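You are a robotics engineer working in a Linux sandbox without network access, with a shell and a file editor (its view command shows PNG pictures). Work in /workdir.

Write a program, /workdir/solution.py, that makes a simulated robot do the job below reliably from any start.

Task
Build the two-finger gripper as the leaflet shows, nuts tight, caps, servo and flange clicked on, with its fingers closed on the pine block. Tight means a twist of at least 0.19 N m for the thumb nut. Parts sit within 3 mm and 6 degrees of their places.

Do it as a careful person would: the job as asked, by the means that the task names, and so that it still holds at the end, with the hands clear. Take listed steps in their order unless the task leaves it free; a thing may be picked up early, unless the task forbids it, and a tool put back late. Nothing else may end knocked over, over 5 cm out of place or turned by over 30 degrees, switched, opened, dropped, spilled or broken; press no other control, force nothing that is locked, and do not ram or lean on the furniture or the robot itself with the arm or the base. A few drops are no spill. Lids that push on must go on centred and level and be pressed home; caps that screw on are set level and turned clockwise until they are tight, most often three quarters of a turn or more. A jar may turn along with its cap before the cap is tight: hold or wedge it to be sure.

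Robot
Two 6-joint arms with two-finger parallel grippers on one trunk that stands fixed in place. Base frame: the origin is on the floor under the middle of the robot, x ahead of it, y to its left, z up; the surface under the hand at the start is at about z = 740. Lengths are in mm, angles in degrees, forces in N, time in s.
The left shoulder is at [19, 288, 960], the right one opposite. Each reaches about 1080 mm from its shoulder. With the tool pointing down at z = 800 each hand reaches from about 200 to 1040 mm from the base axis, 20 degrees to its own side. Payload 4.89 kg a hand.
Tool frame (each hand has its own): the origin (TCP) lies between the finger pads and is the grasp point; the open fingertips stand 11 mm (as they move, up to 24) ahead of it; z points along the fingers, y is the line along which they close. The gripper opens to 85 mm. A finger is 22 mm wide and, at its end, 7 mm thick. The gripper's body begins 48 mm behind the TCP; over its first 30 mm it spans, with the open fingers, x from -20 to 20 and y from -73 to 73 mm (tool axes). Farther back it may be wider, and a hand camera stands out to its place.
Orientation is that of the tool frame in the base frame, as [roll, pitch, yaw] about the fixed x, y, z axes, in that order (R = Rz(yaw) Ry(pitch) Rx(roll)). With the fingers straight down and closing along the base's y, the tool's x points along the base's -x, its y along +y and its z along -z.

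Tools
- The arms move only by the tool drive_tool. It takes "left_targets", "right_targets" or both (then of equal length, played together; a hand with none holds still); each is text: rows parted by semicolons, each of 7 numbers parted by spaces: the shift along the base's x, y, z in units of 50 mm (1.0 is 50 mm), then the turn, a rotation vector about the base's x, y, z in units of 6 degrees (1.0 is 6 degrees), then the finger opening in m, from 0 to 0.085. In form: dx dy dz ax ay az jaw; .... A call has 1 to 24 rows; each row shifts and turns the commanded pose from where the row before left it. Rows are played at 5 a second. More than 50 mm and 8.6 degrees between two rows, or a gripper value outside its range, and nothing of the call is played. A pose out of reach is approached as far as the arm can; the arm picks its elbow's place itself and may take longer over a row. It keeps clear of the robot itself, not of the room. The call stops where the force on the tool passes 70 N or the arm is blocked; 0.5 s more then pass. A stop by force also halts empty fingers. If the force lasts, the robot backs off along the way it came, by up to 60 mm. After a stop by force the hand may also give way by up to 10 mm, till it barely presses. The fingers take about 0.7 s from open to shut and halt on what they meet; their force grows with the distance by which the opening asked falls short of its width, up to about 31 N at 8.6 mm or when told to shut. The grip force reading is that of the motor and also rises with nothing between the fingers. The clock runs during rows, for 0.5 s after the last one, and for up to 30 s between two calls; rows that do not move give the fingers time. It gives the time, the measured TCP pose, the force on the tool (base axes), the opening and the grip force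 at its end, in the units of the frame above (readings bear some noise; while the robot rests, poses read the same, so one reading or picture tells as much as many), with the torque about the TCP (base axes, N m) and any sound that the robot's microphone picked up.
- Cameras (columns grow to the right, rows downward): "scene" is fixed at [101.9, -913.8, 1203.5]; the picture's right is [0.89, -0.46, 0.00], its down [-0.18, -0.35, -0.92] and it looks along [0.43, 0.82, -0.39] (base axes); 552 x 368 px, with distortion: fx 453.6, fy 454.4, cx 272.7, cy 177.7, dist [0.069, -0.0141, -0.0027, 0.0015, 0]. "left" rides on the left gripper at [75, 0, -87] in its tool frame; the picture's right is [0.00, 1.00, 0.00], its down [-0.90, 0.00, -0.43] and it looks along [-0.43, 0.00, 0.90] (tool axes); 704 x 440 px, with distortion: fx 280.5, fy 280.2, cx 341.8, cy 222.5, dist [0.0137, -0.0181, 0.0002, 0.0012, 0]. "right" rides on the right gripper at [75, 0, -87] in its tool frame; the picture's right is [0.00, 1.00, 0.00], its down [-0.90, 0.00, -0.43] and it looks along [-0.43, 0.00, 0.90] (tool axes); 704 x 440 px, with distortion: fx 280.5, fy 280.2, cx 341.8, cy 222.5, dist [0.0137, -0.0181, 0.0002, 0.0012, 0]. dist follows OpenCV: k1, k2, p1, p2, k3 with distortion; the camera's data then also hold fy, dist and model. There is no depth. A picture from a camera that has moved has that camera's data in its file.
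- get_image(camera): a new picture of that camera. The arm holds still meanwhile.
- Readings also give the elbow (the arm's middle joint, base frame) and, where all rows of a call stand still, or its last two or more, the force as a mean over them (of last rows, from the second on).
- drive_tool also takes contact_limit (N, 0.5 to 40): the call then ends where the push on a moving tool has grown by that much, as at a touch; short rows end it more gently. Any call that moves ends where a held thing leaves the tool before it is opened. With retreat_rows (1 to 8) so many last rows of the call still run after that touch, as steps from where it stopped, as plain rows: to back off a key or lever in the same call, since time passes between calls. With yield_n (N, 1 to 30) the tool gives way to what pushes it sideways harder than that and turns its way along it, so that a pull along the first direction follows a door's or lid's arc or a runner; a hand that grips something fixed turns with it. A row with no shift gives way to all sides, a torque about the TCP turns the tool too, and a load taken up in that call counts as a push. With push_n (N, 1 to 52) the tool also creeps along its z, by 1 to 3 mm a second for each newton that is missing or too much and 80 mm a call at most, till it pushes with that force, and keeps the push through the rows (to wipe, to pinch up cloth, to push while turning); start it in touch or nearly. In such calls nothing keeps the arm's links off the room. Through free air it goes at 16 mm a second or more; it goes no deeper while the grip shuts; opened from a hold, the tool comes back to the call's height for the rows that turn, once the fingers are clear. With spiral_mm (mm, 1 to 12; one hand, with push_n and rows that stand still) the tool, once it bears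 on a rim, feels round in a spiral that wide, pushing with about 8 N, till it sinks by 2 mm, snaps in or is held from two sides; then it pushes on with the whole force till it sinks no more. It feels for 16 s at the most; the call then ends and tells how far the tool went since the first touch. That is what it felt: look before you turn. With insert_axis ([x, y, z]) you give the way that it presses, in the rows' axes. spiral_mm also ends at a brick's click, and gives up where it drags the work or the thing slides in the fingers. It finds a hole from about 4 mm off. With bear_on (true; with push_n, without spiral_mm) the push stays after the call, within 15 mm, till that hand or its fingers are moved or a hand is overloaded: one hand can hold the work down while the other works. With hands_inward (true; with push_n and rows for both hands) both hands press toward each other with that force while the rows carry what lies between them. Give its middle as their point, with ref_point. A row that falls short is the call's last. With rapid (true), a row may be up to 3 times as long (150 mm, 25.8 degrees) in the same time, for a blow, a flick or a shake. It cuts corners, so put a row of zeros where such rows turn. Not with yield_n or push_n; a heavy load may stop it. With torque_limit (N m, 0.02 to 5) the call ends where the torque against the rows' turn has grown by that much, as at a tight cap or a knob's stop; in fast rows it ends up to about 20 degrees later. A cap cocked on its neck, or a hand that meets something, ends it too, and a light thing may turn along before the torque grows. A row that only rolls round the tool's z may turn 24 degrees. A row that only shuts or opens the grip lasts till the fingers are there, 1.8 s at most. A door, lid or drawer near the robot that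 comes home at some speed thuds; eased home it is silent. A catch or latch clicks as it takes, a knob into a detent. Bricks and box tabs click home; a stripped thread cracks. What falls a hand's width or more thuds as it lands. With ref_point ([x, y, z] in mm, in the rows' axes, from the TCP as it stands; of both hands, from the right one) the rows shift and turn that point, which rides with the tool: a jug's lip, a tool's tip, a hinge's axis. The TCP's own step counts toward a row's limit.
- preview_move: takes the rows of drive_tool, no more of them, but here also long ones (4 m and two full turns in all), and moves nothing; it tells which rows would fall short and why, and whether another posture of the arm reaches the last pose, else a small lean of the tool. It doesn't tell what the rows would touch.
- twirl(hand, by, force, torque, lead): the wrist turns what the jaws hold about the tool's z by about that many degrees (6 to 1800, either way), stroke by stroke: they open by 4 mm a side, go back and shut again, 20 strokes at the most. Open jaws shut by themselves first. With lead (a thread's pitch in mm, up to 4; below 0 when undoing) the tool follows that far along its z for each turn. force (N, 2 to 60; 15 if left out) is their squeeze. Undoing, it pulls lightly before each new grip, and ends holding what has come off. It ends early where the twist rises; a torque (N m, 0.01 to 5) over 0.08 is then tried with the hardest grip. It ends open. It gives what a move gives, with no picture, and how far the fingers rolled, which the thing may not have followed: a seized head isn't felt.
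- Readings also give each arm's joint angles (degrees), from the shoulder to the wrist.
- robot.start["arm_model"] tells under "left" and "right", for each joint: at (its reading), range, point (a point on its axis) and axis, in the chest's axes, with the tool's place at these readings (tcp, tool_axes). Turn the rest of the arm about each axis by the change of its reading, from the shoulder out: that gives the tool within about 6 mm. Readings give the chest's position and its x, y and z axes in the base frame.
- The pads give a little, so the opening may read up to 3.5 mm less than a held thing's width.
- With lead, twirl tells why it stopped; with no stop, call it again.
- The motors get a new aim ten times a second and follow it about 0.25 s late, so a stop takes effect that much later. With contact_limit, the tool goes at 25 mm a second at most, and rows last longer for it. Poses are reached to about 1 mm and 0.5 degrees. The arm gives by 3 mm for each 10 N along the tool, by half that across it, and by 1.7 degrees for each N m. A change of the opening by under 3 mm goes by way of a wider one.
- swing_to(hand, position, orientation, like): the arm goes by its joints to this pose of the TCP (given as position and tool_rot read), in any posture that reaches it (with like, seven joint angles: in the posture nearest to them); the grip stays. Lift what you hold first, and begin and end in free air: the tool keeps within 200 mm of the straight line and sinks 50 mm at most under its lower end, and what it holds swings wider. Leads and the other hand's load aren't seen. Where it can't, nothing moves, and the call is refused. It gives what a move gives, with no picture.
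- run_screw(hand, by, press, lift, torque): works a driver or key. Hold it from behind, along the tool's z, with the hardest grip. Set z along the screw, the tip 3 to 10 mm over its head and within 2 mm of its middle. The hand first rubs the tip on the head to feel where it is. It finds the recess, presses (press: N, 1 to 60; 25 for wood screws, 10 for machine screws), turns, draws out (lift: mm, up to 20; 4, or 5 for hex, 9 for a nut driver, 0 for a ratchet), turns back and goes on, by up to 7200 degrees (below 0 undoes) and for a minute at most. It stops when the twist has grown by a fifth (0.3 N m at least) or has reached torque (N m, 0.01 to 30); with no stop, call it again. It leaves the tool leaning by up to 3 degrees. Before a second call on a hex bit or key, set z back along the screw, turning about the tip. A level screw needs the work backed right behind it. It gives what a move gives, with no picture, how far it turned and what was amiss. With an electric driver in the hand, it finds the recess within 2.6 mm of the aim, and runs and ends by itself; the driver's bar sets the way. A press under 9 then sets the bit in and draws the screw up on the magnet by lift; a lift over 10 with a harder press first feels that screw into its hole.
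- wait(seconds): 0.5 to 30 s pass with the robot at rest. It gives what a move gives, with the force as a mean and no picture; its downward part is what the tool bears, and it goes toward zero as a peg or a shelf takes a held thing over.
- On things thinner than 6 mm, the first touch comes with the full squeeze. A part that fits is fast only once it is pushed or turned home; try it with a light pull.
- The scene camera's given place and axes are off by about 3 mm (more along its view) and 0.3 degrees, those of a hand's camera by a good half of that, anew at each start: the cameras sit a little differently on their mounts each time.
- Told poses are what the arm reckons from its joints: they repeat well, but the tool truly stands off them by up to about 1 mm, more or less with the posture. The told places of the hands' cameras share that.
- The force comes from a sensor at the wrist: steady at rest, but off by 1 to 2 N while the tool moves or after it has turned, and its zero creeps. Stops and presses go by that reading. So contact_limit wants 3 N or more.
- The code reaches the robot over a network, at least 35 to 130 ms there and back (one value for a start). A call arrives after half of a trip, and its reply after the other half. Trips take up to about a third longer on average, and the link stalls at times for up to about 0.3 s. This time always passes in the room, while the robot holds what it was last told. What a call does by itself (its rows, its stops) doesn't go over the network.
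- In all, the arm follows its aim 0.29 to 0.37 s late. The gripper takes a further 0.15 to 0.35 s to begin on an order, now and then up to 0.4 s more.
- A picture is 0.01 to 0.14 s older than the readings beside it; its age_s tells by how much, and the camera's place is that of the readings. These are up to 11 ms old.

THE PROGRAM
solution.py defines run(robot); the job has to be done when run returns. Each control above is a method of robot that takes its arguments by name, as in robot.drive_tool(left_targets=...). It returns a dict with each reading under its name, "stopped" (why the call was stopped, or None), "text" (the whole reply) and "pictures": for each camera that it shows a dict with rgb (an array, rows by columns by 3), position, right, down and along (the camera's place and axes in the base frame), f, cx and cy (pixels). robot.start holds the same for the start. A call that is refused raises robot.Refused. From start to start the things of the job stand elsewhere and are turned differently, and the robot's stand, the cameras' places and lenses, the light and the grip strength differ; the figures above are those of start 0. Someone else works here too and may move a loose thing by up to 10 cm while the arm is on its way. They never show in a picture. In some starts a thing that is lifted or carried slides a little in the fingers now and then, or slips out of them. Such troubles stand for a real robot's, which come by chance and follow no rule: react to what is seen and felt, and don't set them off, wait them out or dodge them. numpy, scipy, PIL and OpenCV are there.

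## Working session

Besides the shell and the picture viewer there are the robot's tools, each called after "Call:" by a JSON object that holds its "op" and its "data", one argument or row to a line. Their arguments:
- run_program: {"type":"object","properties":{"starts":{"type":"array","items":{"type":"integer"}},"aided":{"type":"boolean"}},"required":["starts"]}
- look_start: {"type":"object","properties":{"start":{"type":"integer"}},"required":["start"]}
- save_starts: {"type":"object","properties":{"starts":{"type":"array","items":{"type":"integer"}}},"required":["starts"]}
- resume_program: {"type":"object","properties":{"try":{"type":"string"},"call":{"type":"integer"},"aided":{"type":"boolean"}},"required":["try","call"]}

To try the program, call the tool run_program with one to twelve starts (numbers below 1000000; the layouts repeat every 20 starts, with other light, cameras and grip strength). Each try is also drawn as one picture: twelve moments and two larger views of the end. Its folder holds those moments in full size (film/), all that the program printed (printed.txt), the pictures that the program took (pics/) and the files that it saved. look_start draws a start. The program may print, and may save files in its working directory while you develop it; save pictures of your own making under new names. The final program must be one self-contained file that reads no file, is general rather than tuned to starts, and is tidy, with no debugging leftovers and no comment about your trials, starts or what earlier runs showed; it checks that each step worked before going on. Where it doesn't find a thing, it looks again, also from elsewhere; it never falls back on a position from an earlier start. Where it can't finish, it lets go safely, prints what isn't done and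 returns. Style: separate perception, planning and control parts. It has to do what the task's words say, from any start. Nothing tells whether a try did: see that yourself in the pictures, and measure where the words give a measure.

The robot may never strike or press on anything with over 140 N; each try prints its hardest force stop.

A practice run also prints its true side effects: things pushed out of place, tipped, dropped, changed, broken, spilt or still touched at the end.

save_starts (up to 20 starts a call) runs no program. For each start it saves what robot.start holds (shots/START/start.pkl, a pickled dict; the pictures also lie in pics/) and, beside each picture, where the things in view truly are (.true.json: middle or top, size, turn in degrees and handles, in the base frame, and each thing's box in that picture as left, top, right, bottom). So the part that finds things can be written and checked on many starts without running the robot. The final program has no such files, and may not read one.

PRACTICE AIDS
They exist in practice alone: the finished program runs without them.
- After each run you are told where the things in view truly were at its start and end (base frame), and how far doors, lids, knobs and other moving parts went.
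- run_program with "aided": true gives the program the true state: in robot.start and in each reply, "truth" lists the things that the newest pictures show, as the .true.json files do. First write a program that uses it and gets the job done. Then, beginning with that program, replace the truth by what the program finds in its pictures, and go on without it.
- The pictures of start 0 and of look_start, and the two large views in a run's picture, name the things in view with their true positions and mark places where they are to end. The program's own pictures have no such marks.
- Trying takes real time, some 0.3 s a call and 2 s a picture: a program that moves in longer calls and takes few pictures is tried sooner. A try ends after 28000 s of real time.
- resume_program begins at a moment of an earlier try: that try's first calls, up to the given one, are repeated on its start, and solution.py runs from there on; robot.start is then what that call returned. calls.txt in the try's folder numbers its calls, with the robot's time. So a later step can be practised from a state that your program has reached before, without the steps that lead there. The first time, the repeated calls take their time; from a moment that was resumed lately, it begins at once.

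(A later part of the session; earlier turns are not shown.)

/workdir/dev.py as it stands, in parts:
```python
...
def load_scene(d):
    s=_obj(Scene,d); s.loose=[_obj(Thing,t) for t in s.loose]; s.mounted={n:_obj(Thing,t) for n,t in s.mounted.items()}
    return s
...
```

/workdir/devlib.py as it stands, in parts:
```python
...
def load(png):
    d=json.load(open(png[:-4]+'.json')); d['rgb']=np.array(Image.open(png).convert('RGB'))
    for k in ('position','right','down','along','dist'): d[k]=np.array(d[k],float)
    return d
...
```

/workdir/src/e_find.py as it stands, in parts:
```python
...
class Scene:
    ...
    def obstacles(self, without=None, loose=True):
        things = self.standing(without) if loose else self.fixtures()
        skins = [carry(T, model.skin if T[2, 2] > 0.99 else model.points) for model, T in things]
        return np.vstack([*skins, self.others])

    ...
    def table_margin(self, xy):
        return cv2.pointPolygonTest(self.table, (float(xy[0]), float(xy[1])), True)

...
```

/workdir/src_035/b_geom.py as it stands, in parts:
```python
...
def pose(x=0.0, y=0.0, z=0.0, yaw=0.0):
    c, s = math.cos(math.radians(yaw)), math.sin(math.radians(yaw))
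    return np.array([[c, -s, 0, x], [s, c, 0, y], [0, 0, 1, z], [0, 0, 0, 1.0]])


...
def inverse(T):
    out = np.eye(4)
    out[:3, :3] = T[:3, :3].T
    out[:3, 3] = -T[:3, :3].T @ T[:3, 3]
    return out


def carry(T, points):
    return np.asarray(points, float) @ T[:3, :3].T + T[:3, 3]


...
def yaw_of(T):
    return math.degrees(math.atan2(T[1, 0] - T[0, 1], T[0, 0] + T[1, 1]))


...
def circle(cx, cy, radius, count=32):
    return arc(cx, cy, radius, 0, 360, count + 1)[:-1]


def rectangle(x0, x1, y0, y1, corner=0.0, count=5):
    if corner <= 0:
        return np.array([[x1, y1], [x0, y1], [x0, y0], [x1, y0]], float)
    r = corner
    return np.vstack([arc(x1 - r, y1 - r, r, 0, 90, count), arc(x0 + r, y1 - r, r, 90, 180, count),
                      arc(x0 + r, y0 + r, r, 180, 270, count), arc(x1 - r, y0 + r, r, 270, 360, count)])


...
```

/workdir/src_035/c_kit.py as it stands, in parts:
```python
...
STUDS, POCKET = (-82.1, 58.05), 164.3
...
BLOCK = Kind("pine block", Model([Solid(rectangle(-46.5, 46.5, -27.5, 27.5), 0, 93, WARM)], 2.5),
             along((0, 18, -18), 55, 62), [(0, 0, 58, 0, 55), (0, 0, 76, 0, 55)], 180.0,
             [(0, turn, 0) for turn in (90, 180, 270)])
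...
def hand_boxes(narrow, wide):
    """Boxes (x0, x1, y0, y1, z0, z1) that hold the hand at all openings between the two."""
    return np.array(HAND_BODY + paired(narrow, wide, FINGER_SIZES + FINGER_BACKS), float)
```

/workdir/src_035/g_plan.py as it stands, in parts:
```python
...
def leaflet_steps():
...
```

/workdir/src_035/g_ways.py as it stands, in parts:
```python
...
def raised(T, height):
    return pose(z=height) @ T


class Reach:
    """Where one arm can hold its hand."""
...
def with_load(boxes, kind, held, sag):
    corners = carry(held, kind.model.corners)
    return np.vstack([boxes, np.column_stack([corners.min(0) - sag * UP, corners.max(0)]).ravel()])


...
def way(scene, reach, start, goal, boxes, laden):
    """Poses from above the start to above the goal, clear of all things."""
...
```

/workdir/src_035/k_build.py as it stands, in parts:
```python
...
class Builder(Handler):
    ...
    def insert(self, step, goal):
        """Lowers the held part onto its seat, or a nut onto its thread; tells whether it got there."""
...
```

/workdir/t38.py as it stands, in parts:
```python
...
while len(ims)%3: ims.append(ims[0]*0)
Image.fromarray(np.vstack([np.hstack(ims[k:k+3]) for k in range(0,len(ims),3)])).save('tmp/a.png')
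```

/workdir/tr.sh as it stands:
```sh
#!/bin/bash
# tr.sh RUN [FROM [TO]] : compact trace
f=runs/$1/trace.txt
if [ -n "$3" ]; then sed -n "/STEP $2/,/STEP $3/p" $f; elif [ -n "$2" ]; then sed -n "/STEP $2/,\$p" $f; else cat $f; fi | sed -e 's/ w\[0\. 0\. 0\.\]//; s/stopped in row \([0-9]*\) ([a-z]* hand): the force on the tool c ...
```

```bash
cd /workdir; for r in 030_start76 034_start97 034_start98; do echo "== $r"; W=230 ./tr.sh $r "pine block" end | sed -n 1,32p; done
```

```text
== 030_start76
STEP pine block call 516 real 1415 cpu 76
 pick right [ 474.99 -352.48 785.32] yaw 155 tilt 0 cost 4.4 gap 6 pinch [ 0. 0. 62.] 0 
 518 t1210.3 r n12 d[-167.04 -351.9 15.23] w[ 0.04 -0.03 64.96] j85.0 -> [ 475.3 -353.2 876.4] y155.0 F [-0.2, -1.2, 0.3] o 85.0 0.0 
 519 LOOK 109 ['look_from', 'approach', 'do', 'build']
 pick right [ 474.26 -352.32 785.32] yaw 155 tilt 0 cost 0.8 gap 6 pinch [ 0. 0. 62.] 0 
 521 t1212.6 r n4 d[ -0.73 0.17 -15. ] w[0. 0. 0.06] j67.0 -> [ 474.6 -353.6 862. ] y155.0 F [-0.1, -1.5, 0.2] o 67.0 0.0 
 522 t1213.5 r n1 d[-0.27 1.03 0. ] w[ 0.08 -0.21 0.07] j67.0 -> [ 474. -352.5 861.8] y155.5 F [0.0, -2.3, 0.2] o 67.0 0.1 
 settled [ 0.26 0.18 -0.43] [-0.1 0.27 -0.41]
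 523 t1216.0 r n9 d[ 0. 0. -40.43] j67.0 {'cl': 5.0} -> [ 474.1 -352.3 821.6] y155.5 F [0.1, 0.2, 0.8] o 67.0 0.1 
 524 t1217.7 r n3 d[0. 0. 0.] j43.0 -> [ 474.1 -352.3 821.7] y155.5 F [0.2, 0.4, 1.3] o 54.7 34.3 
 525 LOOK 110 ['take', 'do', 'build', 'stepwise']
 held [ 0.61 -0.07 -0.51 0.01 -0.02 -0.33] 0.75
 526 t1219.1 r n2 d[ 0. 0. 14.] j43.0 {'cl': 14} -> [ 474.1 -352.2 835.1] y155.5 F [0.0, 0.3, -3.7] o 54.7 34.2 
 527 t1224.4 r n22 d[120.35 327.45 40.55] w[ -0.12 0.14 -65.32] j43.0 -> [594.1 -24.9 875.4] y90.0 F [0.0, 1.9, -3.4] o 54.7 34.9 
 528 t1226.0 r n4 d[ 0. 0. -19.] j43.0 {'cl': 12} -> [594.7 -24.4 858. ] y90.0 F [-0.7, 2.8, 0.2] o 54.7 35.1 
 529 LOOK 111 ['line_up', 'h', 'mount', 'do']
 held [-0.77 -0.05 -0.11 -0.04 0.37 0.06] 0.27
 followed [-0.77 -0.05 -0.11 -0.04 0.37 0.06] 0.27
TROUBLE 529 the pine block has shifted in the jaws
 531 t1230.8 r n16 d[ -24.64 -185.3 4.3 ] w[ 0. 0. -29.85] j43.0 -> [ 569.7 -210.8 861. ] y60.1 F [0.6, 1.5, -3.5] o 54.7 34.9 
 532 t1232.7 r n14 d[ 0. 0. -41.] j43.0 {'cl': 4} -> [ 569.6 -211. 847.8] y60.0 F [0.1, -0.6, -1.3] o 54.7 34.8 STOP r7 
 533 t1234.0 r n1 d[0. 0. 0.] j61.0 -> [ 569.6 -211. 847.9] y60.0 F [0.3, -0.2, 0.5] o 61.6 0.0 
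 534 t1235.3 r n3 d[ 0.07 0.14 40. ] j61.0 -> [ 569.7 -210.7 887.9] y59.9 F [-0.1, -0.5, -0.3] o 61.6 0.0 
TROUBLE 534 the pine block was put down
 535 t1236.2 r n1 d[0. 0. 0.] j61.0 -> [ 569.7 -210.7 887.7] y60.0 F [-0.1, 0.1, -0.6] o 61.6 0.1 
 536 t1239.8 r n11 d[10.16 -0.3 51.07] w[ 0.11 -0.18 -60.33] j85.0 -> [ 580. -210.6 939. ] y0.1 F [1.1, 2.9, -1.0] o 85.3 0.0 
 537 LOOK 112 ['look_from', 'look_down', 'look_round', 'hunt']
 538 t1244.0 r n17 d[ -4.45 13.94 -80. ] w[ 0. 0. -111.71] j85.0 -> [ 576.5 -196.6 859.1] y-111.7 F [3.2, 7.4, -1.4] o 85.3 0.0 
 539 LOOK 113 ['look_from', 'look_round', 'hunt', 'find']
 540 t1248.6 r n19 d[-20.39 -16.1 0. ] w[ 0. 0. 120.] j85.0 -> [ 555.7 -211.8 858.8] y8.1 F [1.4, 2.4, -0.8] o 85.3 0.0 
 541 LOOK 114 ['look_from', 'look_round', 'hunt', 'find']
 542 t1253.2 r n19 d[24.13 -9.61 0. ] w[ 0. 0. 120.] j85.0 -> [ 580.6 -221.5 858.8] y127.9 F [-0.9, -2.7, 0.1] o 85.3 0.0 
== 034_start97
STEP pine block call 568 real 1978 cpu 138
 569 t1388.6 l n24 d[-173.98 754.53 124.13] w[ -0.03 -0.15 138.58] j85.0 -> [418.5 655.9 984.8] y48.7 F [-3.1, -3.3, 7.8] o 85.2 0.0 
 570 t1390.2 l n4 d[-8.03 34.82 54. ] w[ 0.01 -0. 6.4 ] j85.0 -> [ 409.4 690.4 1039.2] y55.2 F [-3.1, -3.4, 7.8] o 85.2 0.1 
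 pick right [ 615.27 -416.55 785.62] yaw 102 tilt 0 cost 4.5 gap 6 pinch [ 0. 0. 62.] 0 
 572 t1396.0 r n23 d[ 205.37 273.45 -162.45] w[ 0. 0. 157.65] j85.0 -> [ 616. -417.4 876.5] y102.5 F [-0.3, 0.0, 0.7] o 85.2 0.0 
 573 LOOK 126 ['look_from', 'approach', 'do', 'build']
 pick right [ 615.42 -416.14 785.62] yaw 102 tilt 0 cost 0.9 gap 6 pinch [ 0. 0. 62.] 0 
 575 t1398.2 r n4 d[ 0.15 0.42 -15. ] j67.0 -> [ 616. -416.2 860.8] y102.4 F [0.2, 0.0, 1.6] o 67.2 0.1 
 settled [-0.58 0.06 0.87] [ 0.43 -0.11 -0.01]
 576 t1400.5 r n8 d[ 0. 0. -39.13] j67.0 {'cl': 5.0} -> [ 615.8 -416.5 822.1] y102.4 F [0.3, 0.1, -0.5] o 67.2 0.0 
 577 t1402.4 r n3 d[0. 0. 0.] j43.0 -> [ 615.7 -416.5 822.2] y102.4 F [0.0, 0.0, 0.1] o 54.7 38.0 
 578 LOOK 127 ['take', 'do', 'build', 'stepwise']
 held [ 1.07 0.07 -0.56 -0.08 0.43 0.15] 0.81
 579 t1403.8 r n2 d[ 0. 0. 14.] j43.0 {'cl': 14} -> [ 615.7 -416.6 835.8] y102.4 F [-0.2, -0.3, -3.0] o 54.7 37.7 
 580 t1408.9 r n20 d[-70.49 290.14 40.79] w[ 0.44 -0.08 -12.4 ] j43.0 -> [ 546. -126.5 877.2] y90.4 F [0.0, 0.6, -2.5] o 54.7 37.9 
 581 t1410.2 r n4 d[ 0. 0. -19.] j43.0 {'cl': 12} -> [ 546.3 -126.5 873.7] y90.4 F [0.1, 0.4, -3.1] o 54.7 37.5 STOP r4 
 582 LOOK 128 ['line_up', 'h', 'mount', 'do']
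 held [ 0.93 -0.04 0.19 -0.01 0.06 -0.4 ] 0.18
 followed [ 0.01 -0.28 1.07 0.02 0.52 -0.21] 0.20
TROUBLE 582 the pine block has shifted in the jaws
 584 t1415.0 r n14 d[ -6.23 -175.38 -11.93] w[ 0. 0. -30.15] j43.0 -> [ 539.7 -302. 862. ] y60.0 F [0.0, 0.4, -2.1] o 43.2 0.1 STOP stopped in row 14 (right hand): the held thing left the tool; the commanded pose is now the measur
TROUBLE 584 the pine block has slipped
 585 t1416.2 r n2 d[-0.1 -0.03 20. ] j43.0 -> [ 539.6 -302.1 881.9] y60.0 F [0.2, -0.2, -2.5] o 43.2 0.1 
 586 t1417.1 r n1 d[0. 0. 0.] j43.0 -> [ 539.6 -302.1 881.9] y60.0 F [0.0, 0.0, -2.7] o 43.2 0.0 
 587 t1420.7 r n11 d[12.21 60.59 57.12] w[ 0.07 0.26 -60. ] j85.0 -> [ 551.7 -241.6 939. ] y-0.1 F [-0.1, 0.5, -6.4] o 85.2 0.1 
 588 LOOK 129 ['look_from', 'look_down', 'look_round', 'hunt']
 589 t1425.1 r n18 d[ -3.72 13.62 -80. ] w[ 0. 0. -114.76] j85.0 -> [ 547.4 -228.4 858.9] y-114.5 F [0.0, 0.7, -12.4] o 85.2 0.1 
 590 LOOK 130 ['look_from', 'look_round', 'hunt', 'find']
 591 t1429.8 r n19 d[-21.22 -14.99 0. ] w[ 0. 0. 120.] j85.0 -> [ 525.8 -243.8 859.4] y5.4 F [0.0, 0.6, -5.6] o 85.2 0.0 
 592 LOOK 131 ['look_from', 'look_round', 'hunt', 'find']
 593 t1434.5 r n19 d[ 23.59 -10.88 0. ] w[ 0. 0. 120.] j85.0 -> [ 549.1 -254.2 859.1] y125.3 F [-0.4, -0.3, 1.1] o 85.2 0.1 
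 594 LOOK 132 ['look_from', 'look_round', 'hunt', 'find']
== 034_start98
STEP pine block call 484 real 1802 cpu 72
 485 t1198.4 l n24 d[-182.14 739.67 177.36] w[ -0.04 -0.15 144.54] j85.0 -> [ 411.2 690.6 1039.5] y55.4 F [3.0, 0.0, -1.8] o 85.3 0.0 
 486 t1199.5 l n2 d[0. 0. 0.] j85.0 -> [ 411.4 690.4 1039.4] y55.4 F [2.5, -0.2, -1.3] o 85.3 0.1 
 pick right [ 503.26 -452.47 785.52] yaw -0 tilt 0 cost 2.5 gap 6 pinch [ 0. 0. 62.] 0 
 488 t1203.2 r n12 d[ 93.26 237.42 -162.45] w[ 0. 0. 55.08] j85.0 -> [ 503.2 -451.6 875.9] y-0.2 F [-4.1, -1.3, 3.6] o 85.3 0.0 
 489 LOOK 98 ['look_from', 'approach', 'do', 'build']
 pick right [ 503.87 -451.98 785.52] yaw -1 tilt 0 cost 0.9 gap 6 pinch [ 0. 0. 62.] 0 
 491 t1205.5 r n4 d[ 0.61 0.5 -15. ] w[ 0. 0. -0.42] j67.0 -> [ 504. -451.2 861.2] y-0.3 F [-3.7, -0.3, 3.0] o 67.2 0.1 
 settled [-0.13 -0.78 0.37] [ 0.3 0.1 -0.31]
 492 t1207.8 r n8 d[ 0. 0. -39.63] j67.0 {'cl': 5.0} -> [ 503.6 -451.6 820.9] y-0.2 F [-0.8, -0.3, 0.4] o 67.2 0.1 
 493 t1209.6 r n3 d[0. 0. 0.] j43.0 -> [ 503.5 -451.7 820.9] y-0.7 F [-1.2, -1.8, 0.4] o 54.7 29.5 
 494 LOOK 99 ['take', 'do', 'build', 'stepwise']
 held [ 0.66 0.14 -0.36 0.11 0.34 -0.08] 0.70
 495 t1211.1 r n2 d[ 0. 0. 14.] j43.0 {'cl': 14} -> [ 503.2 -451.4 835. ] y-0.7 F [0.5, 0.9, -2.8] o 54.7 29.6 
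 496 t1216.6 r n22 d[ 40.73 375.58 39.39] w[ 0.33 -0.1 90.29] j43.0 -> [543.8 -75.1 874.3] y89.7 F [5.1, 1.9, -5.7] o 54.7 29.6 
 497 t1218.0 r n4 d[ 0. 0. -19.] j43.0 {'cl': 12} -> [544.4 -74.7 870.7] y89.7 F [0.3, 0.8, -2.8] o 55.2 30.0 STOP r4 
 498 LOOK 100 ['line_up', 'h', 'mount', 'do']
 held [-0.39 0.27 -0.01 0.04 0.44 -0.25] 0.19
 followed [-0.39 0.27 -0.01 0.04 0.44 -0.25] 0.19
TROUBLE 498 the pine block has shifted in the jaws
 500 t1223.3 r n16 d[ -5.2 -195.41 -10.54] w[ 0. 0. -29.91] j43.0 -> [ 538.5 -270.6 861. ] y59.8 F [-1.2, -0.1, -1.2] o 54.7 29.5 
 501 t1225.1 r n14 d[ 0. 0. -41.] j43.0 {'cl': 4} -> [ 538.9 -271. 850.8] y59.8 F [-0.9, 0.3, -2.0] o 54.7 29.5 STOP r6 
 502 t1226.7 r n1 d[0. 0. 0.] j61.0 -> [ 538.9 -271. 850.8] y59.9 F [-1.0, -0.1, -0.8] o 61.6 0.0 
 503 t1227.9 r n2 d[-0.22 -0.23 40. ] j61.0 -> [ 538.1 -271.7 890.6] y59.8 F [0.1, 0.1, -0.3] o 61.6 0.1 
TROUBLE 503 the pine block was put down
 504 t1228.9 r n1 d[0. 0. 0.] j61.0 -> [ 538.2 -271.7 890.6] y59.8 F [-0.1, -0.8, -0.4] o 61.6 0.0 
 505 t1232.3 r n11 d[ 9.85 1.18 48.14] w[ -0.12 0.42 -60.08] j85.0 -> [ 547.8 -270.4 939.1] y-0.4 F [-3.5, -0.8, 2.1] o 85.3 0.0 
 506 LOOK 101 ['look_from', 'look_down', 'look_round', 'hunt']
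 507 t1236.8 r n18 d[ -2.93 13.23 -80. ] w[ 0. 0. -118.09] j85.0 -> [ 545.1 -257.3 858.8] y-118.4 F [-8.5, -1.6, 5.9] o 85.3 0.0 
 508 LOOK 102 ['look_from', 'look_round', 'hunt', 'find']
 509 t1241.6 r n19 d[-22.06 -13.73 0. ] w[ 0. 0. 120.] j85.0 -> [ 523.1 -270.8 858.8] y1.8 F [-2.6, -0.1, 1.7] o 85.3 0.1 
 510 LOOK 103 ['look_from', 'look_round', 'hunt', 'find']
```

```bash
cd /workdir; cat dev.py | head -50; cat t40.py; cat src/f_close.py; sed -n '/^class Scene/,$p' src/e_find.py
```

```text
import sys,pickle,glob,time,json
for f in sorted(glob.glob('/workdir/src/[a-y]_*.py')): exec(compile(open(f).read(),f,'exec'))
from devlib import loadlog,sheet
from PIL import Image
np.set_printoptions(precision=2,suppress=True,linewidth=200)
def oldview(p):
    H=np.eye(4); H[:3,:3]=p['R']; H[:3,3]=p['tcp']; H=H@TOOL_TO_HAND
    T=np.eye(4); u,_,vt=np.linalg.svd(np.column_stack([p['right'],p['down'],p['along']])); T[:3,:3]=u@vt; T[:3,3]=p['position']
    v=View(p,T,H,p['opening']); v.side=p['hand']; v.tag=p['tag']; return v
def survey(s):
    V=[oldview(p) for p in loadlog(f'{"007" if s<10 else "008"}_start{s}')]
    for h in ('left','right'):
        t=np.median([v.table_tint() for v in V if v.side==h],0)
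        for v in V:
            if v.side==h: v.sort_paints(t)
    return V
def overlay(v,items,size=500,full=False,gamma=.7):
    ms=[EdgeMatch(v,m,inverse(v.place)@T,2,[(a,inverse(v.place)@b) for a,b in o]) for m,T,o in items]
    uv=np.vstack([m.uv for m in ms])
    if len(uv)==0: return np.zeros((size,size,3),np.uint8)
    c=(uv.max(0)+uv.min(0))/2; r=np.ptp(uv,axis=0).max()/2+10; dim=np.array([size,size]); s=size/2/r
    if full: c=np.array([352,220.]); s=size/704; dim=np.array([size,int(440*s)])
    im=cv2.warpAffine(v.rgb,np.array([[s,0,dim[0]/2-s*c[0]],[0,s,dim[1]/2-s*c[1]]]),tuple(int(d) for d in dim),flags=cv2.INTER_CUBIC)
    im=(255*(im/255.)**gamma).astype(np.uint8)
    for m in ms:
        for p,o,st in zip(m.uv,m.offset,m.strength):
            q=(p-c)*s+dim/2; cv2.circle(im,(int(q[0]*8),int(q[1]*8)),6,(0,255,255) if abs(o)<.7 and st>.3 else (255,0,255),-1,cv2.LINE_AA,3)
    return im
KIND={k.name:k for k in KINDS}
def _obj(cls,d):
    o=cls.__new__(cls); o.__dict__.update(d)
    if 'kind' in d: o.kind=KIND[d['kind']]
    return o
def cached(s):
    S=_obj(Scene,pickle.load(open(f'/workdir/tmp/scene{s}.pkl','rb'))); S.loose=[Thing(KIND[n],T) for n,T in S.loose]; return S
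def load_scene(d):
    s=_obj(Scene,d); s.loose=[_obj(Thing,t) for t in s.loose]; s.mounted={n:_obj(Thing,t) for n,t in s.mounted.items()}
    return s
def runviews(run,want=None):
    f=open(f'/workdir/runs/{run}/views.pkl','rb'); out=[]
    while True:
        try: p=pickle.load(f)
        except EOFError: return out
        if want and not want(p): out.append(None); continue
        p['rgb']=cv2.imdecode(np.frombuffer(p['png'],np.uint8),1)
        v=View(p,p['place'],p['hand'],p['opening']); v.meta=p; st=p['state']
        t=st['arms'][p['side']]['tint']
        if t is not None: v.sort_paints(t)
        v.scene=st['scene'] and load_scene(st['scene']); v.load=st['load']
        out.append(v)
from dev import *
G=dict(globals()); exec(open('tmp/g_ways_old.py').read(),G); oldway=G['way']
steps={s.name:s for s in leaflet_steps()}; out=[]
for run in sys.argv[1:]:
    f=open(f'runs/{run}/views.pkl','rb'); last=None
    while True:
        try: p=pickle.load(f)
        except EOFError: break
        if p['caller'][0]=='take': last=p
        elif p['caller'][0]=='line_up' and last is not None:
            st=p['state']; S=load_scene(st['scene']); L=st['load']; kind=KIND[L['kind']]; reach=Reach((60,420 if p['side']=='left' else -420))
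            boxes=with_load(hand_boxes(p['opening'],p['opening']),kind,L['held'],12); a=raised(last['hand'],14); b=raised(p['hand']@pose(-steps[p['step']].peek),19); last=None
            r=[]
            for fn,arg in ((oldway,12),(way,True)):
                t=time.time(); P=fn(S,reach,a,b,boxes,arg); t=time.time()-t
                h=np.array([lowest_corner(H,boxes)+12-S.level for H in P]); m=np.array([S.table_margin(H[:2,3]) for H in P]); xy=np.array([H[:2,3] for H in P]); ds=np.append(np.linalg.norm(np.diff(xy,axis=0),axis=1),0)
                bed=np.array([S.is_over_bed(Thing(kind,H@L['held'])) for H in P])
                r.append((ds.sum(),(ds*np.exp(-m/(18+.2*h))).sum(),(ds*h).sum()/ds.sum(),(ds*bed).sum(),t))
            out.append(r)
            if run.endswith('x'): print(p['step'],np.array(r))
out=np.array(out); print(len(out),'len, risk, height, over bed, secs'); print(out.mean(0)); print('changed',(abs(out[:,0,0]-out[:,1,0])>1).sum(),'max len ratio',(out[:,1,0]/out[:,0,0]).max(),'max secs',out[:,:,4].max(0))
# ======================================================================================
# Perception: the camera's mount, the bed and the held part from close by
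# ======================================================================================

def calibrate(views, bed, beside):
    """The change of the camera's pose on its mount, and the bed's pose, that make all views agree."""
    def placed(x):
        return twist(x[:3], x[3:6]), bed @ pose(x[6], x[7], 0, x[8])

    def layout(x):
        change, T = placed(x)
        cameras = [inverse(view.place @ change) for view in views]
        return [(view, BED, camera @ T, [(model, camera @ P) for model, P in beside])
                for view, camera in zip(views, cameras)]

    x, support = fit_edges(layout, [3] * 3 + [0.4] * 3 + [6, 6, 2], (10, 7, 4, 3, 2, 1.5))
    return placed(x) + (support,)


def fit_bed(view, scene, held=()):
    """The bed's pose as this picture has it, which takes up the arm's errors at this posture."""
    hiding = scene.standing()[2:] + list(held)
    hiding = [(model, T) for model, T in hiding if np.linalg.norm(T[:2, 3] - scene.bed[:2, 3]) < 330]
    below = pose(*view.hand[:2, 3], scene.level + PLATE)
    return fit_pose([view], BED, scene.bed, (1, 1, 0.5, 0.08, 0.08, 0.25), (5, 3, 2, 1.5), hiding, below)


def fit_mounted(view, scene, bed, name, held=(), changes=(np.eye(4),)):
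    """A mounted part's pose in the bed's frame, and the share of its edges met; the fit begins at each change."""
    thing = scene.mounted[name]
    hiding = [(other.kind.model, bed @ other.pose) for other in scene.mounted.values() if other is not thing]
    swings = thing.kind in (RED_GEAR, BLUE_GEAR, LINK, PINION)
    spread = (0.1, 0.1, 0, 0, 0, 2) if swings else (1, 1, 0, 0, 0, 0.7 if thing.kind.period else 0)
    T, support = max((fit_pose([view], thing.kind.model, bed @ thing.pose @ change, spread, (6, 4, 2, 1.5),
                               hiding + [(BED, bed)] + list(held)) for change in changes), key=lambda fit: fit[1])
    return inverse(bed) @ T, support


def support_if_propped(view, scene, bed, name, lift):
    """The best share of a mounted part's edges that is met with one end of it, or both, up to so far off its seat."""
    thing = scene.mounted[name]
    model, supports = thing.kind.model, []
    hiding = [(other.kind.model, bed @ other.pose) for other in scene.mounted.values() if other is not thing]
    for rear, front in lift * np.array([(1, 0), (0, 1), (1, 1), (0.6, 0), (0, 0.6), (0.6, 0.6)]):
        pitch = math.degrees(math.atan2(rear - front, model.high[0] - model.low[0]))
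        T = bed @ thing.pose @ twist((model.middle[0], 0, (rear + front) / 2), (0, pitch, 0)) @ pose(-model.middle[0])
        supports.append(fit_pose([view], model, T, (1, 1, 0, 0, 0, 1), (6, 4, 2, 1.5), hiding + [(BED, bed)])[1])
    return max(supports)


def fit_swing(view, bed, mounted_at, names, angles):
    """The angle at which these parts, which swing together, go best with a picture.

    mounted_at(angle) gives all mounted parts. The fit begins at each angle; the first is the likeliest.
    """
    camera = inverse(view.place) @ bed

    def layout(x):
        placed = {name: (thing.kind.model, camera @ thing.pose) for name, thing in mounted_at(x[0]).items()}
        return [(view, *placed[name], [(BED, camera)] + [item for other, item in placed.items() if other != name])
                for name in names]

    fits = [fit_edges(layout, [300], (5, 3, 1.5), [angle]) for angle in angles]
    return max(fits, key=lambda fit: fit[1] + 0.03 * (fit is fits[0]))[0][0]


def fit_held(view, kind, held, spread=(1, 0.3, 0.3, 0.2, 0.7), change=np.eye(4)):
    """A held part's pose in the hand's frame, and the share of its edges met; the fit begins at the change."""
    pinch = view.hand @ pinch_point(view.opening)
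    spin = 0 if not kind.period else 3 if kind is PINION else 0.4
    T = pinch @ change @ inverse(pinch) @ view.hand @ held
    T, support = fit_pose([view], kind.model, T, (*spread, spin), about=pinch)
    return inverse(view.hand) @ T, support


def follow_held(view, kind, held):
    """The same for a part that was seen in the jaws before, and may since have slid down or pivoted."""
    def merit(fit):
        change = inverse(pinch_point(view.opening)) @ fit[0] @ inverse(held) @ pinch_point(view.opening)
        aside, down = np.abs(change[[0, 2], 3])
        pivot = tilt_of(fit[0] @ inverse(still[0]))
        return fit[1] - 0.06 * max(0, aside - 0.4) - 0.012 * down - 0.04 * min(pivot, 3)

    still = fit_held(view, kind, held)
    changes = [twist((0, 0, -slide), (0, pivot, 0)) for slide in (0, 3, 7, 12) for pivot in (0, 4, -4, 10, -10)]
    fits = [fit_held(view, kind, held, (0.1, 0.3, 3, 0.2, 2), change) for change in changes]
    return max([still, *fits], key=merit)
class Scene:
    """What is known of the table: the bed, the leaflet, the loose and the mounted parts, other things."""

    def __init__(self, views, level):
        self.level, self.loose, self.mounted = level, [], {}
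        self.bed = self._find_bed(views)
        chart = self._whole_table(views, (GREEN,))
        self.leaflet = self._find_leaflet(views, chart)
        green = cv2.morphologyEx((chart.shares[GREEN] > 0.8).astype(np.uint8), cv2.MORPH_OPEN, np.ones((5, 5)))
        self.table = cv2.convexHull(chart.points[green > 0][:, :2].astype(np.float32))
        self.others = np.zeros((0, 3))
        self.discover(views)
        self.note_others(views)
        self.loose = [thing for thing in self.loose if self._apart_from_others(thing)]

    def _whole_table(self, views, paints):
        return Chart(views, self.level + 5, (100, -950), (1250, 950), 4, paints)

    def _find_bed(self, views):
        chart = self._whole_table(views, BED.paints)
        near, above = np.array([600, 0, self.level]), np.array([600, 0, 1e6])
        found = chart.match(BED, near, above, range(0, 360, 4), int(BED.radius / chart.cell) + 5)
        return fit_pose(views, BED, max(found, key=lambda item: item[0])[1], (9, 9, 0, 0, 0, 3), (7, 5, 3, 2))[0]

    def _find_leaflet(self, views, chart):
        """Looks for its lower edge: table in front of it and at both ends, none behind it."""
        image = (2 * chart.shares[GREEN] - 1) * (chart.seen & ~chart.taken_by([(BED, self.bed)]))
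        end, half, found = LEAFLET.high[1], 64, []
        strips = [(-16, -4, -end, end, 1), (4, 24, -end, end, -1), (4, 50, end + 5, end + 17, 0.4),
                  (4, 50, -end - 17, -end - 5, 0.4)]
        for yaw in range(-45, 46, 2):
            kernel = np.zeros((2 * half + 1, 2 * half + 1), np.float32)
            for *box, weight in strips:
                strip = np.zeros(kernel.shape, np.uint8)
                fill(strip, rectangle(*box) @ pose(yaw=yaw)[:2, :2].T / chart.cell + half, 1)
                kernel += strip / strip.sum() * weight
            _, score, _, at = cv2.minMaxLoc(cv2.filter2D(image, -1, kernel, borderType=cv2.BORDER_CONSTANT))
            found.append((score, pose(*(chart.low + np.array(at) * chart.cell), self.level, yaw)))
        return fit_pose(views, LEAFLET, max(found, key=lambda item: item[0])[1], (6, 6, 0, 0, 0, 2), (5, 3, 2))[0]

    def fixtures(self):
        return [(BED, self.bed), (LEAFLET, self.leaflet)] + [(thing.kind.model, self.bed @ thing.pose)
                                                             for thing in self.mounted.values()]

    def standing(self, without=None):
        return self.fixtures() + [(thing.kind.model, thing.pose) for thing in self.loose if thing is not without]

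    def standing_near(self, point, distance, without=None):
        return [(model, T) for model, T in self.standing(without)
                if np.linalg.norm(carry(T, model.middle)[:2] - point[:2]) < model.radius + distance]

    def all_of(self, kind):
        return [thing for thing in self.loose if thing.kind is kind]

    def obstacles(self, without=None, loose=True):
        things = self.standing(without) if loose else self.fixtures()
        skins = [carry(T, model.skin if T[2, 2] > 0.99 else model.points) for model, T in things]
        return np.vstack([*skins, self.others])

    def stands_on_table(self, thing):
        return tilt_of(thing.pose) < 3 and abs(thing.pose[2, 3] - self.level) < 2.5

    def is_over_bed(self, thing):
        xy = carry(inverse(self.bed) @ thing.pose, thing.kind.model.corners)[:, :2]
        return bool(((xy > BED.low[:2]) & (xy < BED.high[:2])).all(1).any())

    def table_margin(self, xy):
        return cv2.pointPolygonTest(self.table, (float(xy[0]), float(xy[1])), True)

    def table_in(self, view):
        """The pixels that look at the table."""
        rim = np.insert(subdivided(self.table[:, 0], 20), 2, self.level, axis=1)
        rim = rim[carry(inverse(view.place), rim)[:, 2] > 20]
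        table = np.zeros(view.free.shape, np.uint8)
        fill(table, cv2.convexHull(view.project(rim).astype(np.float32))[:, 0], 1)
        return table > 0

    def note_others(self, views):
        """Keeps what stands on the table and is no part of the kit, as a tall obstacle."""
        chart = self._whole_table(views, (GREEN,))
        table = np.zeros(chart.seen.shape, np.uint8)
        fill(table, (self.table[:, 0] - chart.low) / chart.cell, 1)
        inside = (cv2.erode(table, np.ones((9, 9))) > 0) & ~chart.taken_by(self.standing())
        odd = (inside & chart.seen & (chart.shares[GREEN] < 0.4)).astype(np.uint8)
        self.others = chart.points[cv2.morphologyEx(odd, cv2.MORPH_OPEN, np.ones((9, 9))) > 0] + (0, 0, 80)

    def _apart_from_others(self, thing):
        return not len(self.others) or np.linalg.norm(self.others[:, :2] - thing.middle[:2], axis=1).min() > 8

    def judge(self, views, kind, T, known=None):
        """Fits a part to the picture that shows it best; gives its pose and a grade, None if hidden."""
        model, middle = kind.model, carry(T, kind.model.middle)
        beside = self.standing_near(middle, model.radius + 130, known)
        for view in sorted(views, key=lambda v: np.linalg.norm(v.place[:3, 3] - middle))[:4]:
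            free = view.free & ~view.covered_by(beside)
            if likeness(view, model, T, free)[1] > (0.6 if len(views) == 1 else 0.85):
                spread = (5, 5, 0, 0, 0, 8 if kind.period or tilt_of(T) > 20 else 0)
                T, support = fit_pose([view], model, T, spread, others=beside, about=pose(*middle))
                return T, (likeness(view, model, T, free)[0] + support) / 2
        return T, None

    def add(self, thing):
        """Takes up a part that was found lying any way; one that is nearly upright on the table is so."""
        middle = thing.kind.model.middle
        if tilt_of(thing.pose) < 7 and abs(thing.middle[2] - self.level - middle[2]) < 1.8:
            thing.pose = pose(*thing.middle[:2], self.level, yaw_of(thing.pose)) @ pose(*-middle[:2])
        self.loose.append(thing)

    def recheck(self, views, near=None):
        """Fits the known parts (near a point) to pictures, and drops those that are gone."""
        for thing in list(self.loose):
            if near is not None and np.linalg.norm(thing.middle[:2] - near[:2]) > 130:
                continue
            T, grade = self.judge(views, thing.kind, thing.pose, thing)
            if grade is not None and grade < GONE_GRADE:
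                self.loose.remove(thing)
            elif grade is not None:
                thing.pose = T

    def strange_spots(self, view, kind):
        """The places on the table where a picture shows this kind's paint and nothing is known to be."""
        return [view.on_level(pixels.mean(0), self.level + 10)[0]
                for _, _, paints, pixels in self._strange_patches([view]) if kind.model.paints[0] in paints]

    def discover(self, views):
        """Adds the upright parts that the pictures show and that weren't known."""
        doubtful = []
        for _, view, paints, pixels in sorted(self._strange_patches(views), key=lambda patch: patch[0]):
            if self._unexplained(view, pixels):
                grade, thing = self._identify(views, view, paints, pixels)
                if grade > SURE_GRADE:
                    self.loose.append(thing)
                elif grade > FAIR_GRADE:
                    doubtful.append((grade, thing, view, pixels))
        for _, thing, view, pixels in sorted(doubtful, key=lambda item: -item[0]):
            if self._unexplained(view, pixels):
                self.loose.append(thing)

    def _unexplained(self, view, pixels):
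        return view.covered_by(self.standing())[pixels[:, 1], pixels[:, 0]].mean() < 0.4

    def _strange_patches(self, views):
        for view in views:
            known = cv2.dilate(view.covered_by(self.standing()).astype(np.uint8), np.ones((5, 5)))
            free = view.free & self.table_in(view) & (known == 0)
            for paints in ((RED,), (BLUE,), (WARM,), (METAL, DARK)):
                mask = free & (np.max([view.paints[paint] for paint in paints], 0) > 0.5)
                count, labels = cv2.connectedComponents(
                    cv2.morphologyEx(mask.astype(np.uint8), cv2.MORPH_OPEN, np.ones((3, 3))))
                for label in np.flatnonzero(np.bincount(labels.ravel(), minlength=count)[1:] > 35) + 1:
                    pixels = np.argwhere(labels == label)[:, ::-1]
                    off = view.on_level(pixels.mean(0), self.level)[0] - view.place[:3, 3]
                    slant = np.linalg.norm(off[:2]) / -off[2]
                    cut = not view.shows(pixels + np.array([[[3, 3]], [[-3, -3]], [[3, -3]], [[-3, 3]]]), 1).all()
                    if slant < 1.1 and self._apart_from_others(Thing(CAP, pose(*(view.place[:3, 3] + off)))):
                        yield slant + cut, view, paints, pixels

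    def _identify(self, views, view, paints, pixels):
        """The part that explains a patch of paint best, with its grade."""
        eye = view.place[:3, 3]
        free = view.free & ~view.covered_by(self.standing())
        matches = []
        for kind in KINDS:
            model = kind.model
            if model.paints[0] not in paints:
                continue
            spread = view.on_level(pixels, self.level + model.middle[2])[:, :2]
            near = np.append(spread.mean(0), self.level)
            size = view.covered_by([(model, pose(*near) @ pose(*-model.middle[:2]))]).sum()
            if not 0.3 * size < len(pixels) < 3 * size:
                continue
            cell = max(0.7, model.radius / 26)
            half = int((model.radius + 0.7 * model.high[2]) / cell) + 5
            margin = half * cell + 8
            low, high = np.percentile(spread, (12, 88), axis=0)
            chart = Chart([view], self.level + model.middle[2], low - margin, high + margin, cell,
                          model.paints, free)
            found = chart.match(model, near, eye, np.arange(0, max(kind.period, 1), 7.5), half)
            score, best = max(found, key=lambda item: item[0])
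            matches.append((score, kind, best))
            turned = [item for item in found if abs(wrap(yaw_of(item[1]) - yaw_of(best))) > 100]
            if turned:
                score, T = max(turned, key=lambda item: item[0])
                matches.append((score, kind, T))
        top = max([score for score, _, _ in matches], default=0)
        judged = [(kind,) + self.judge(views, kind, T) for score, kind, T in matches if score > max(0.4, top - 0.2)]
        return max([(grade, Thing(kind, T)) for kind, T, grade in judged if grade is not None],
                   key=lambda item: item[0], default=(0, None))
```

```bash
cd /workdir; export OMP_NUM_THREADS=1; cat > t41.py <<'E'
from dev import *
step=leaflet_steps()[-1]; tiles=[]
for run in sys.argv[1:]:
    f=open(f'runs/{run}/views.pkl','rb'); last=None
    while True:
        try: p=pickle.load(f)
        except EOFError: break
        if p['step']!='pine block': continue
        if p['caller'][0]=='take': last=p
        elif p['caller'][0]=='line_up' and last is not None:
            st=p['state']; S=load_scene(st['scene']); L=st['load']; kind=BLOCK; reach=Reach((60,420 if p['side']=='left' else -420))
            boxes=with_load(hand_boxes(p['opening'],p['opening']),kind,L['held'],12); a=raised(last['hand'],14); b=raised(p['hand'],19)
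            P=way(S,reach,a,b,boxes,True); ib=inverse(S.bed)
            W=S.bed@pose(POCKET+130); 
            print(run,p['side'],'block',carry(ib,a[:3,3])[:2],f'yaw {yaw_of(ib@a):.0f}->{yaw_of(ib@b):.0f}','bed',S.bed[:2,3],f'{yaw_of(S.bed):.0f} margin {S.table_margin(W[:2,3]):.0f}', 'others',np.linalg.norm(S.others[:,:2]-W[:2,3],axis=1).min().round() if len(S.others) else None)
            im=np.full((300,400,3),255,np.uint8)
            px=lambda q:(np.column_stack([200-(q[:,1]-0)/4,300-(q[:,0]-100)/3.2])).astype(int)
            px=lambda q:(np.column_stack([200-(q[:,1])/3.6,290-(q[:,0]-100)/3.6])).astype(np.int32)
            cv2.polylines(im,[px(S.table[:,0])],True,(0,150,0))
            for u in px(S.obstacles()[::3]): cv2.circle(im,tuple(int(x) for x in u),0,(120,120,120))
            for H in P[::3]+[P[-1]]: cv2.polylines(im,[px(carry(H@L['held'],np.insert(rectangle(-46,46,-27,27),2,0,axis=1)))],True,(0,100,255))
            cv2.circle(im,tuple(int(x) for x in px(W[:3,3][None])[0]),3,(255,0,0),-1); cv2.putText(im,run,(3,14),0,.5,(0,0,0)); tiles.append(im); break
while len(tiles)%4: tiles.append(tiles[0]*0)
cv2.imwrite('tmp/a.png',np.vstack([np.hstack(tiles[k:k+4]) for k in range(0,len(tiles),4)]))
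E
python t41.py $(for s in 80 81 82 83 84 85 86 87; do echo 030_start$s; done) $(for s in 88 89 90 92 93 94 95 96 97 98 99; do echo 034_start$s; done) 030_start76
```

```text
030_start80 right block [493.06 -42.04] yaw 178->-180 bed [494.44  90.21] -90 margin 245 others 223.0
030_start81 right block [325.47  88.64] yaw -155->-180 bed [594.7  -10.47] -90 margin 246 others 229.0
030_start82 right block [471.88  17.15] yaw 100->180 bed [594.85  -9.65] -90 margin 243 others 257.0
030_start83 right block [495.29 157.87] yaw 93->180 bed [494.62 -10.41] -90 margin 244 others 246.0
030_start84 right block [477.41 133.8 ] yaw 129->-180 bed [594.75 -59.84] -90 margin 243 others 190.0
030_start85 right block [ 442.11 -109.55] yaw 175->-180 bed [545.11  40.14] -90 margin 245 others 179.0
030_start86 right block [407.82 -49.39] yaw 93->180 bed [595.06  -9.73] -90 margin 243 others 233.0
030_start87 right block [538.11 -43.14] yaw 73->-180 bed [494.39  40.55] -90 margin 243 others 201.0
034_start88 right block [557.04  26.29] yaw 98->-180 bed [594.82  -9.93] -90 margin 242 others 200.0
034_start89 right block [ 298.15 -178.59] yaw 169->-180 bed [545.    40.13] -90 margin 245 others 283.0
034_start90 right block [542.37  95.7 ] yaw 166->-180 bed [495.06  90.2 ] -90 margin 243 others 224.0
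034_start92 right block [453.66   6.1 ] yaw 81->180 bed [595.09 140.36] -90 margin 243 others 182.0
034_start93 right block [ 533.35 -102.23] yaw -166->-180 bed [494.82  39.35] -90 margin 243 others 223.0
034_start94 right block [573.87  -0.19] yaw -151->-180 bed [495.52  90.77] -90 margin 244 others 180.0
034_start95 right block [585.12 -76.61] yaw 140->-180 bed [595.15  40.19] -90 margin 244 others 207.0
034_start96 right block [ 491.86 -120.14] yaw -115->-180 bed [594.94 139.81] -90 margin 243 others 245.0
034_start97 right block [456.53  69.53] yaw -168->-180 bed [544.98  39.85] -90 margin 246 others 204.0
034_start98 right block [541.58 -40.51] yaw 89->180 bed [544.89  89.81] -90 margin 244 others 220.0
034_start99 right block [ 333.92 -173.94] yaw 106->180 bed [594.81 140.27] -90 margin 248 others 129.0
030_start76 right block [ 492.31 -119.47] yaw -114->-180 bed [594.85 139.7 ] -90 margin 244 others 244.0
```

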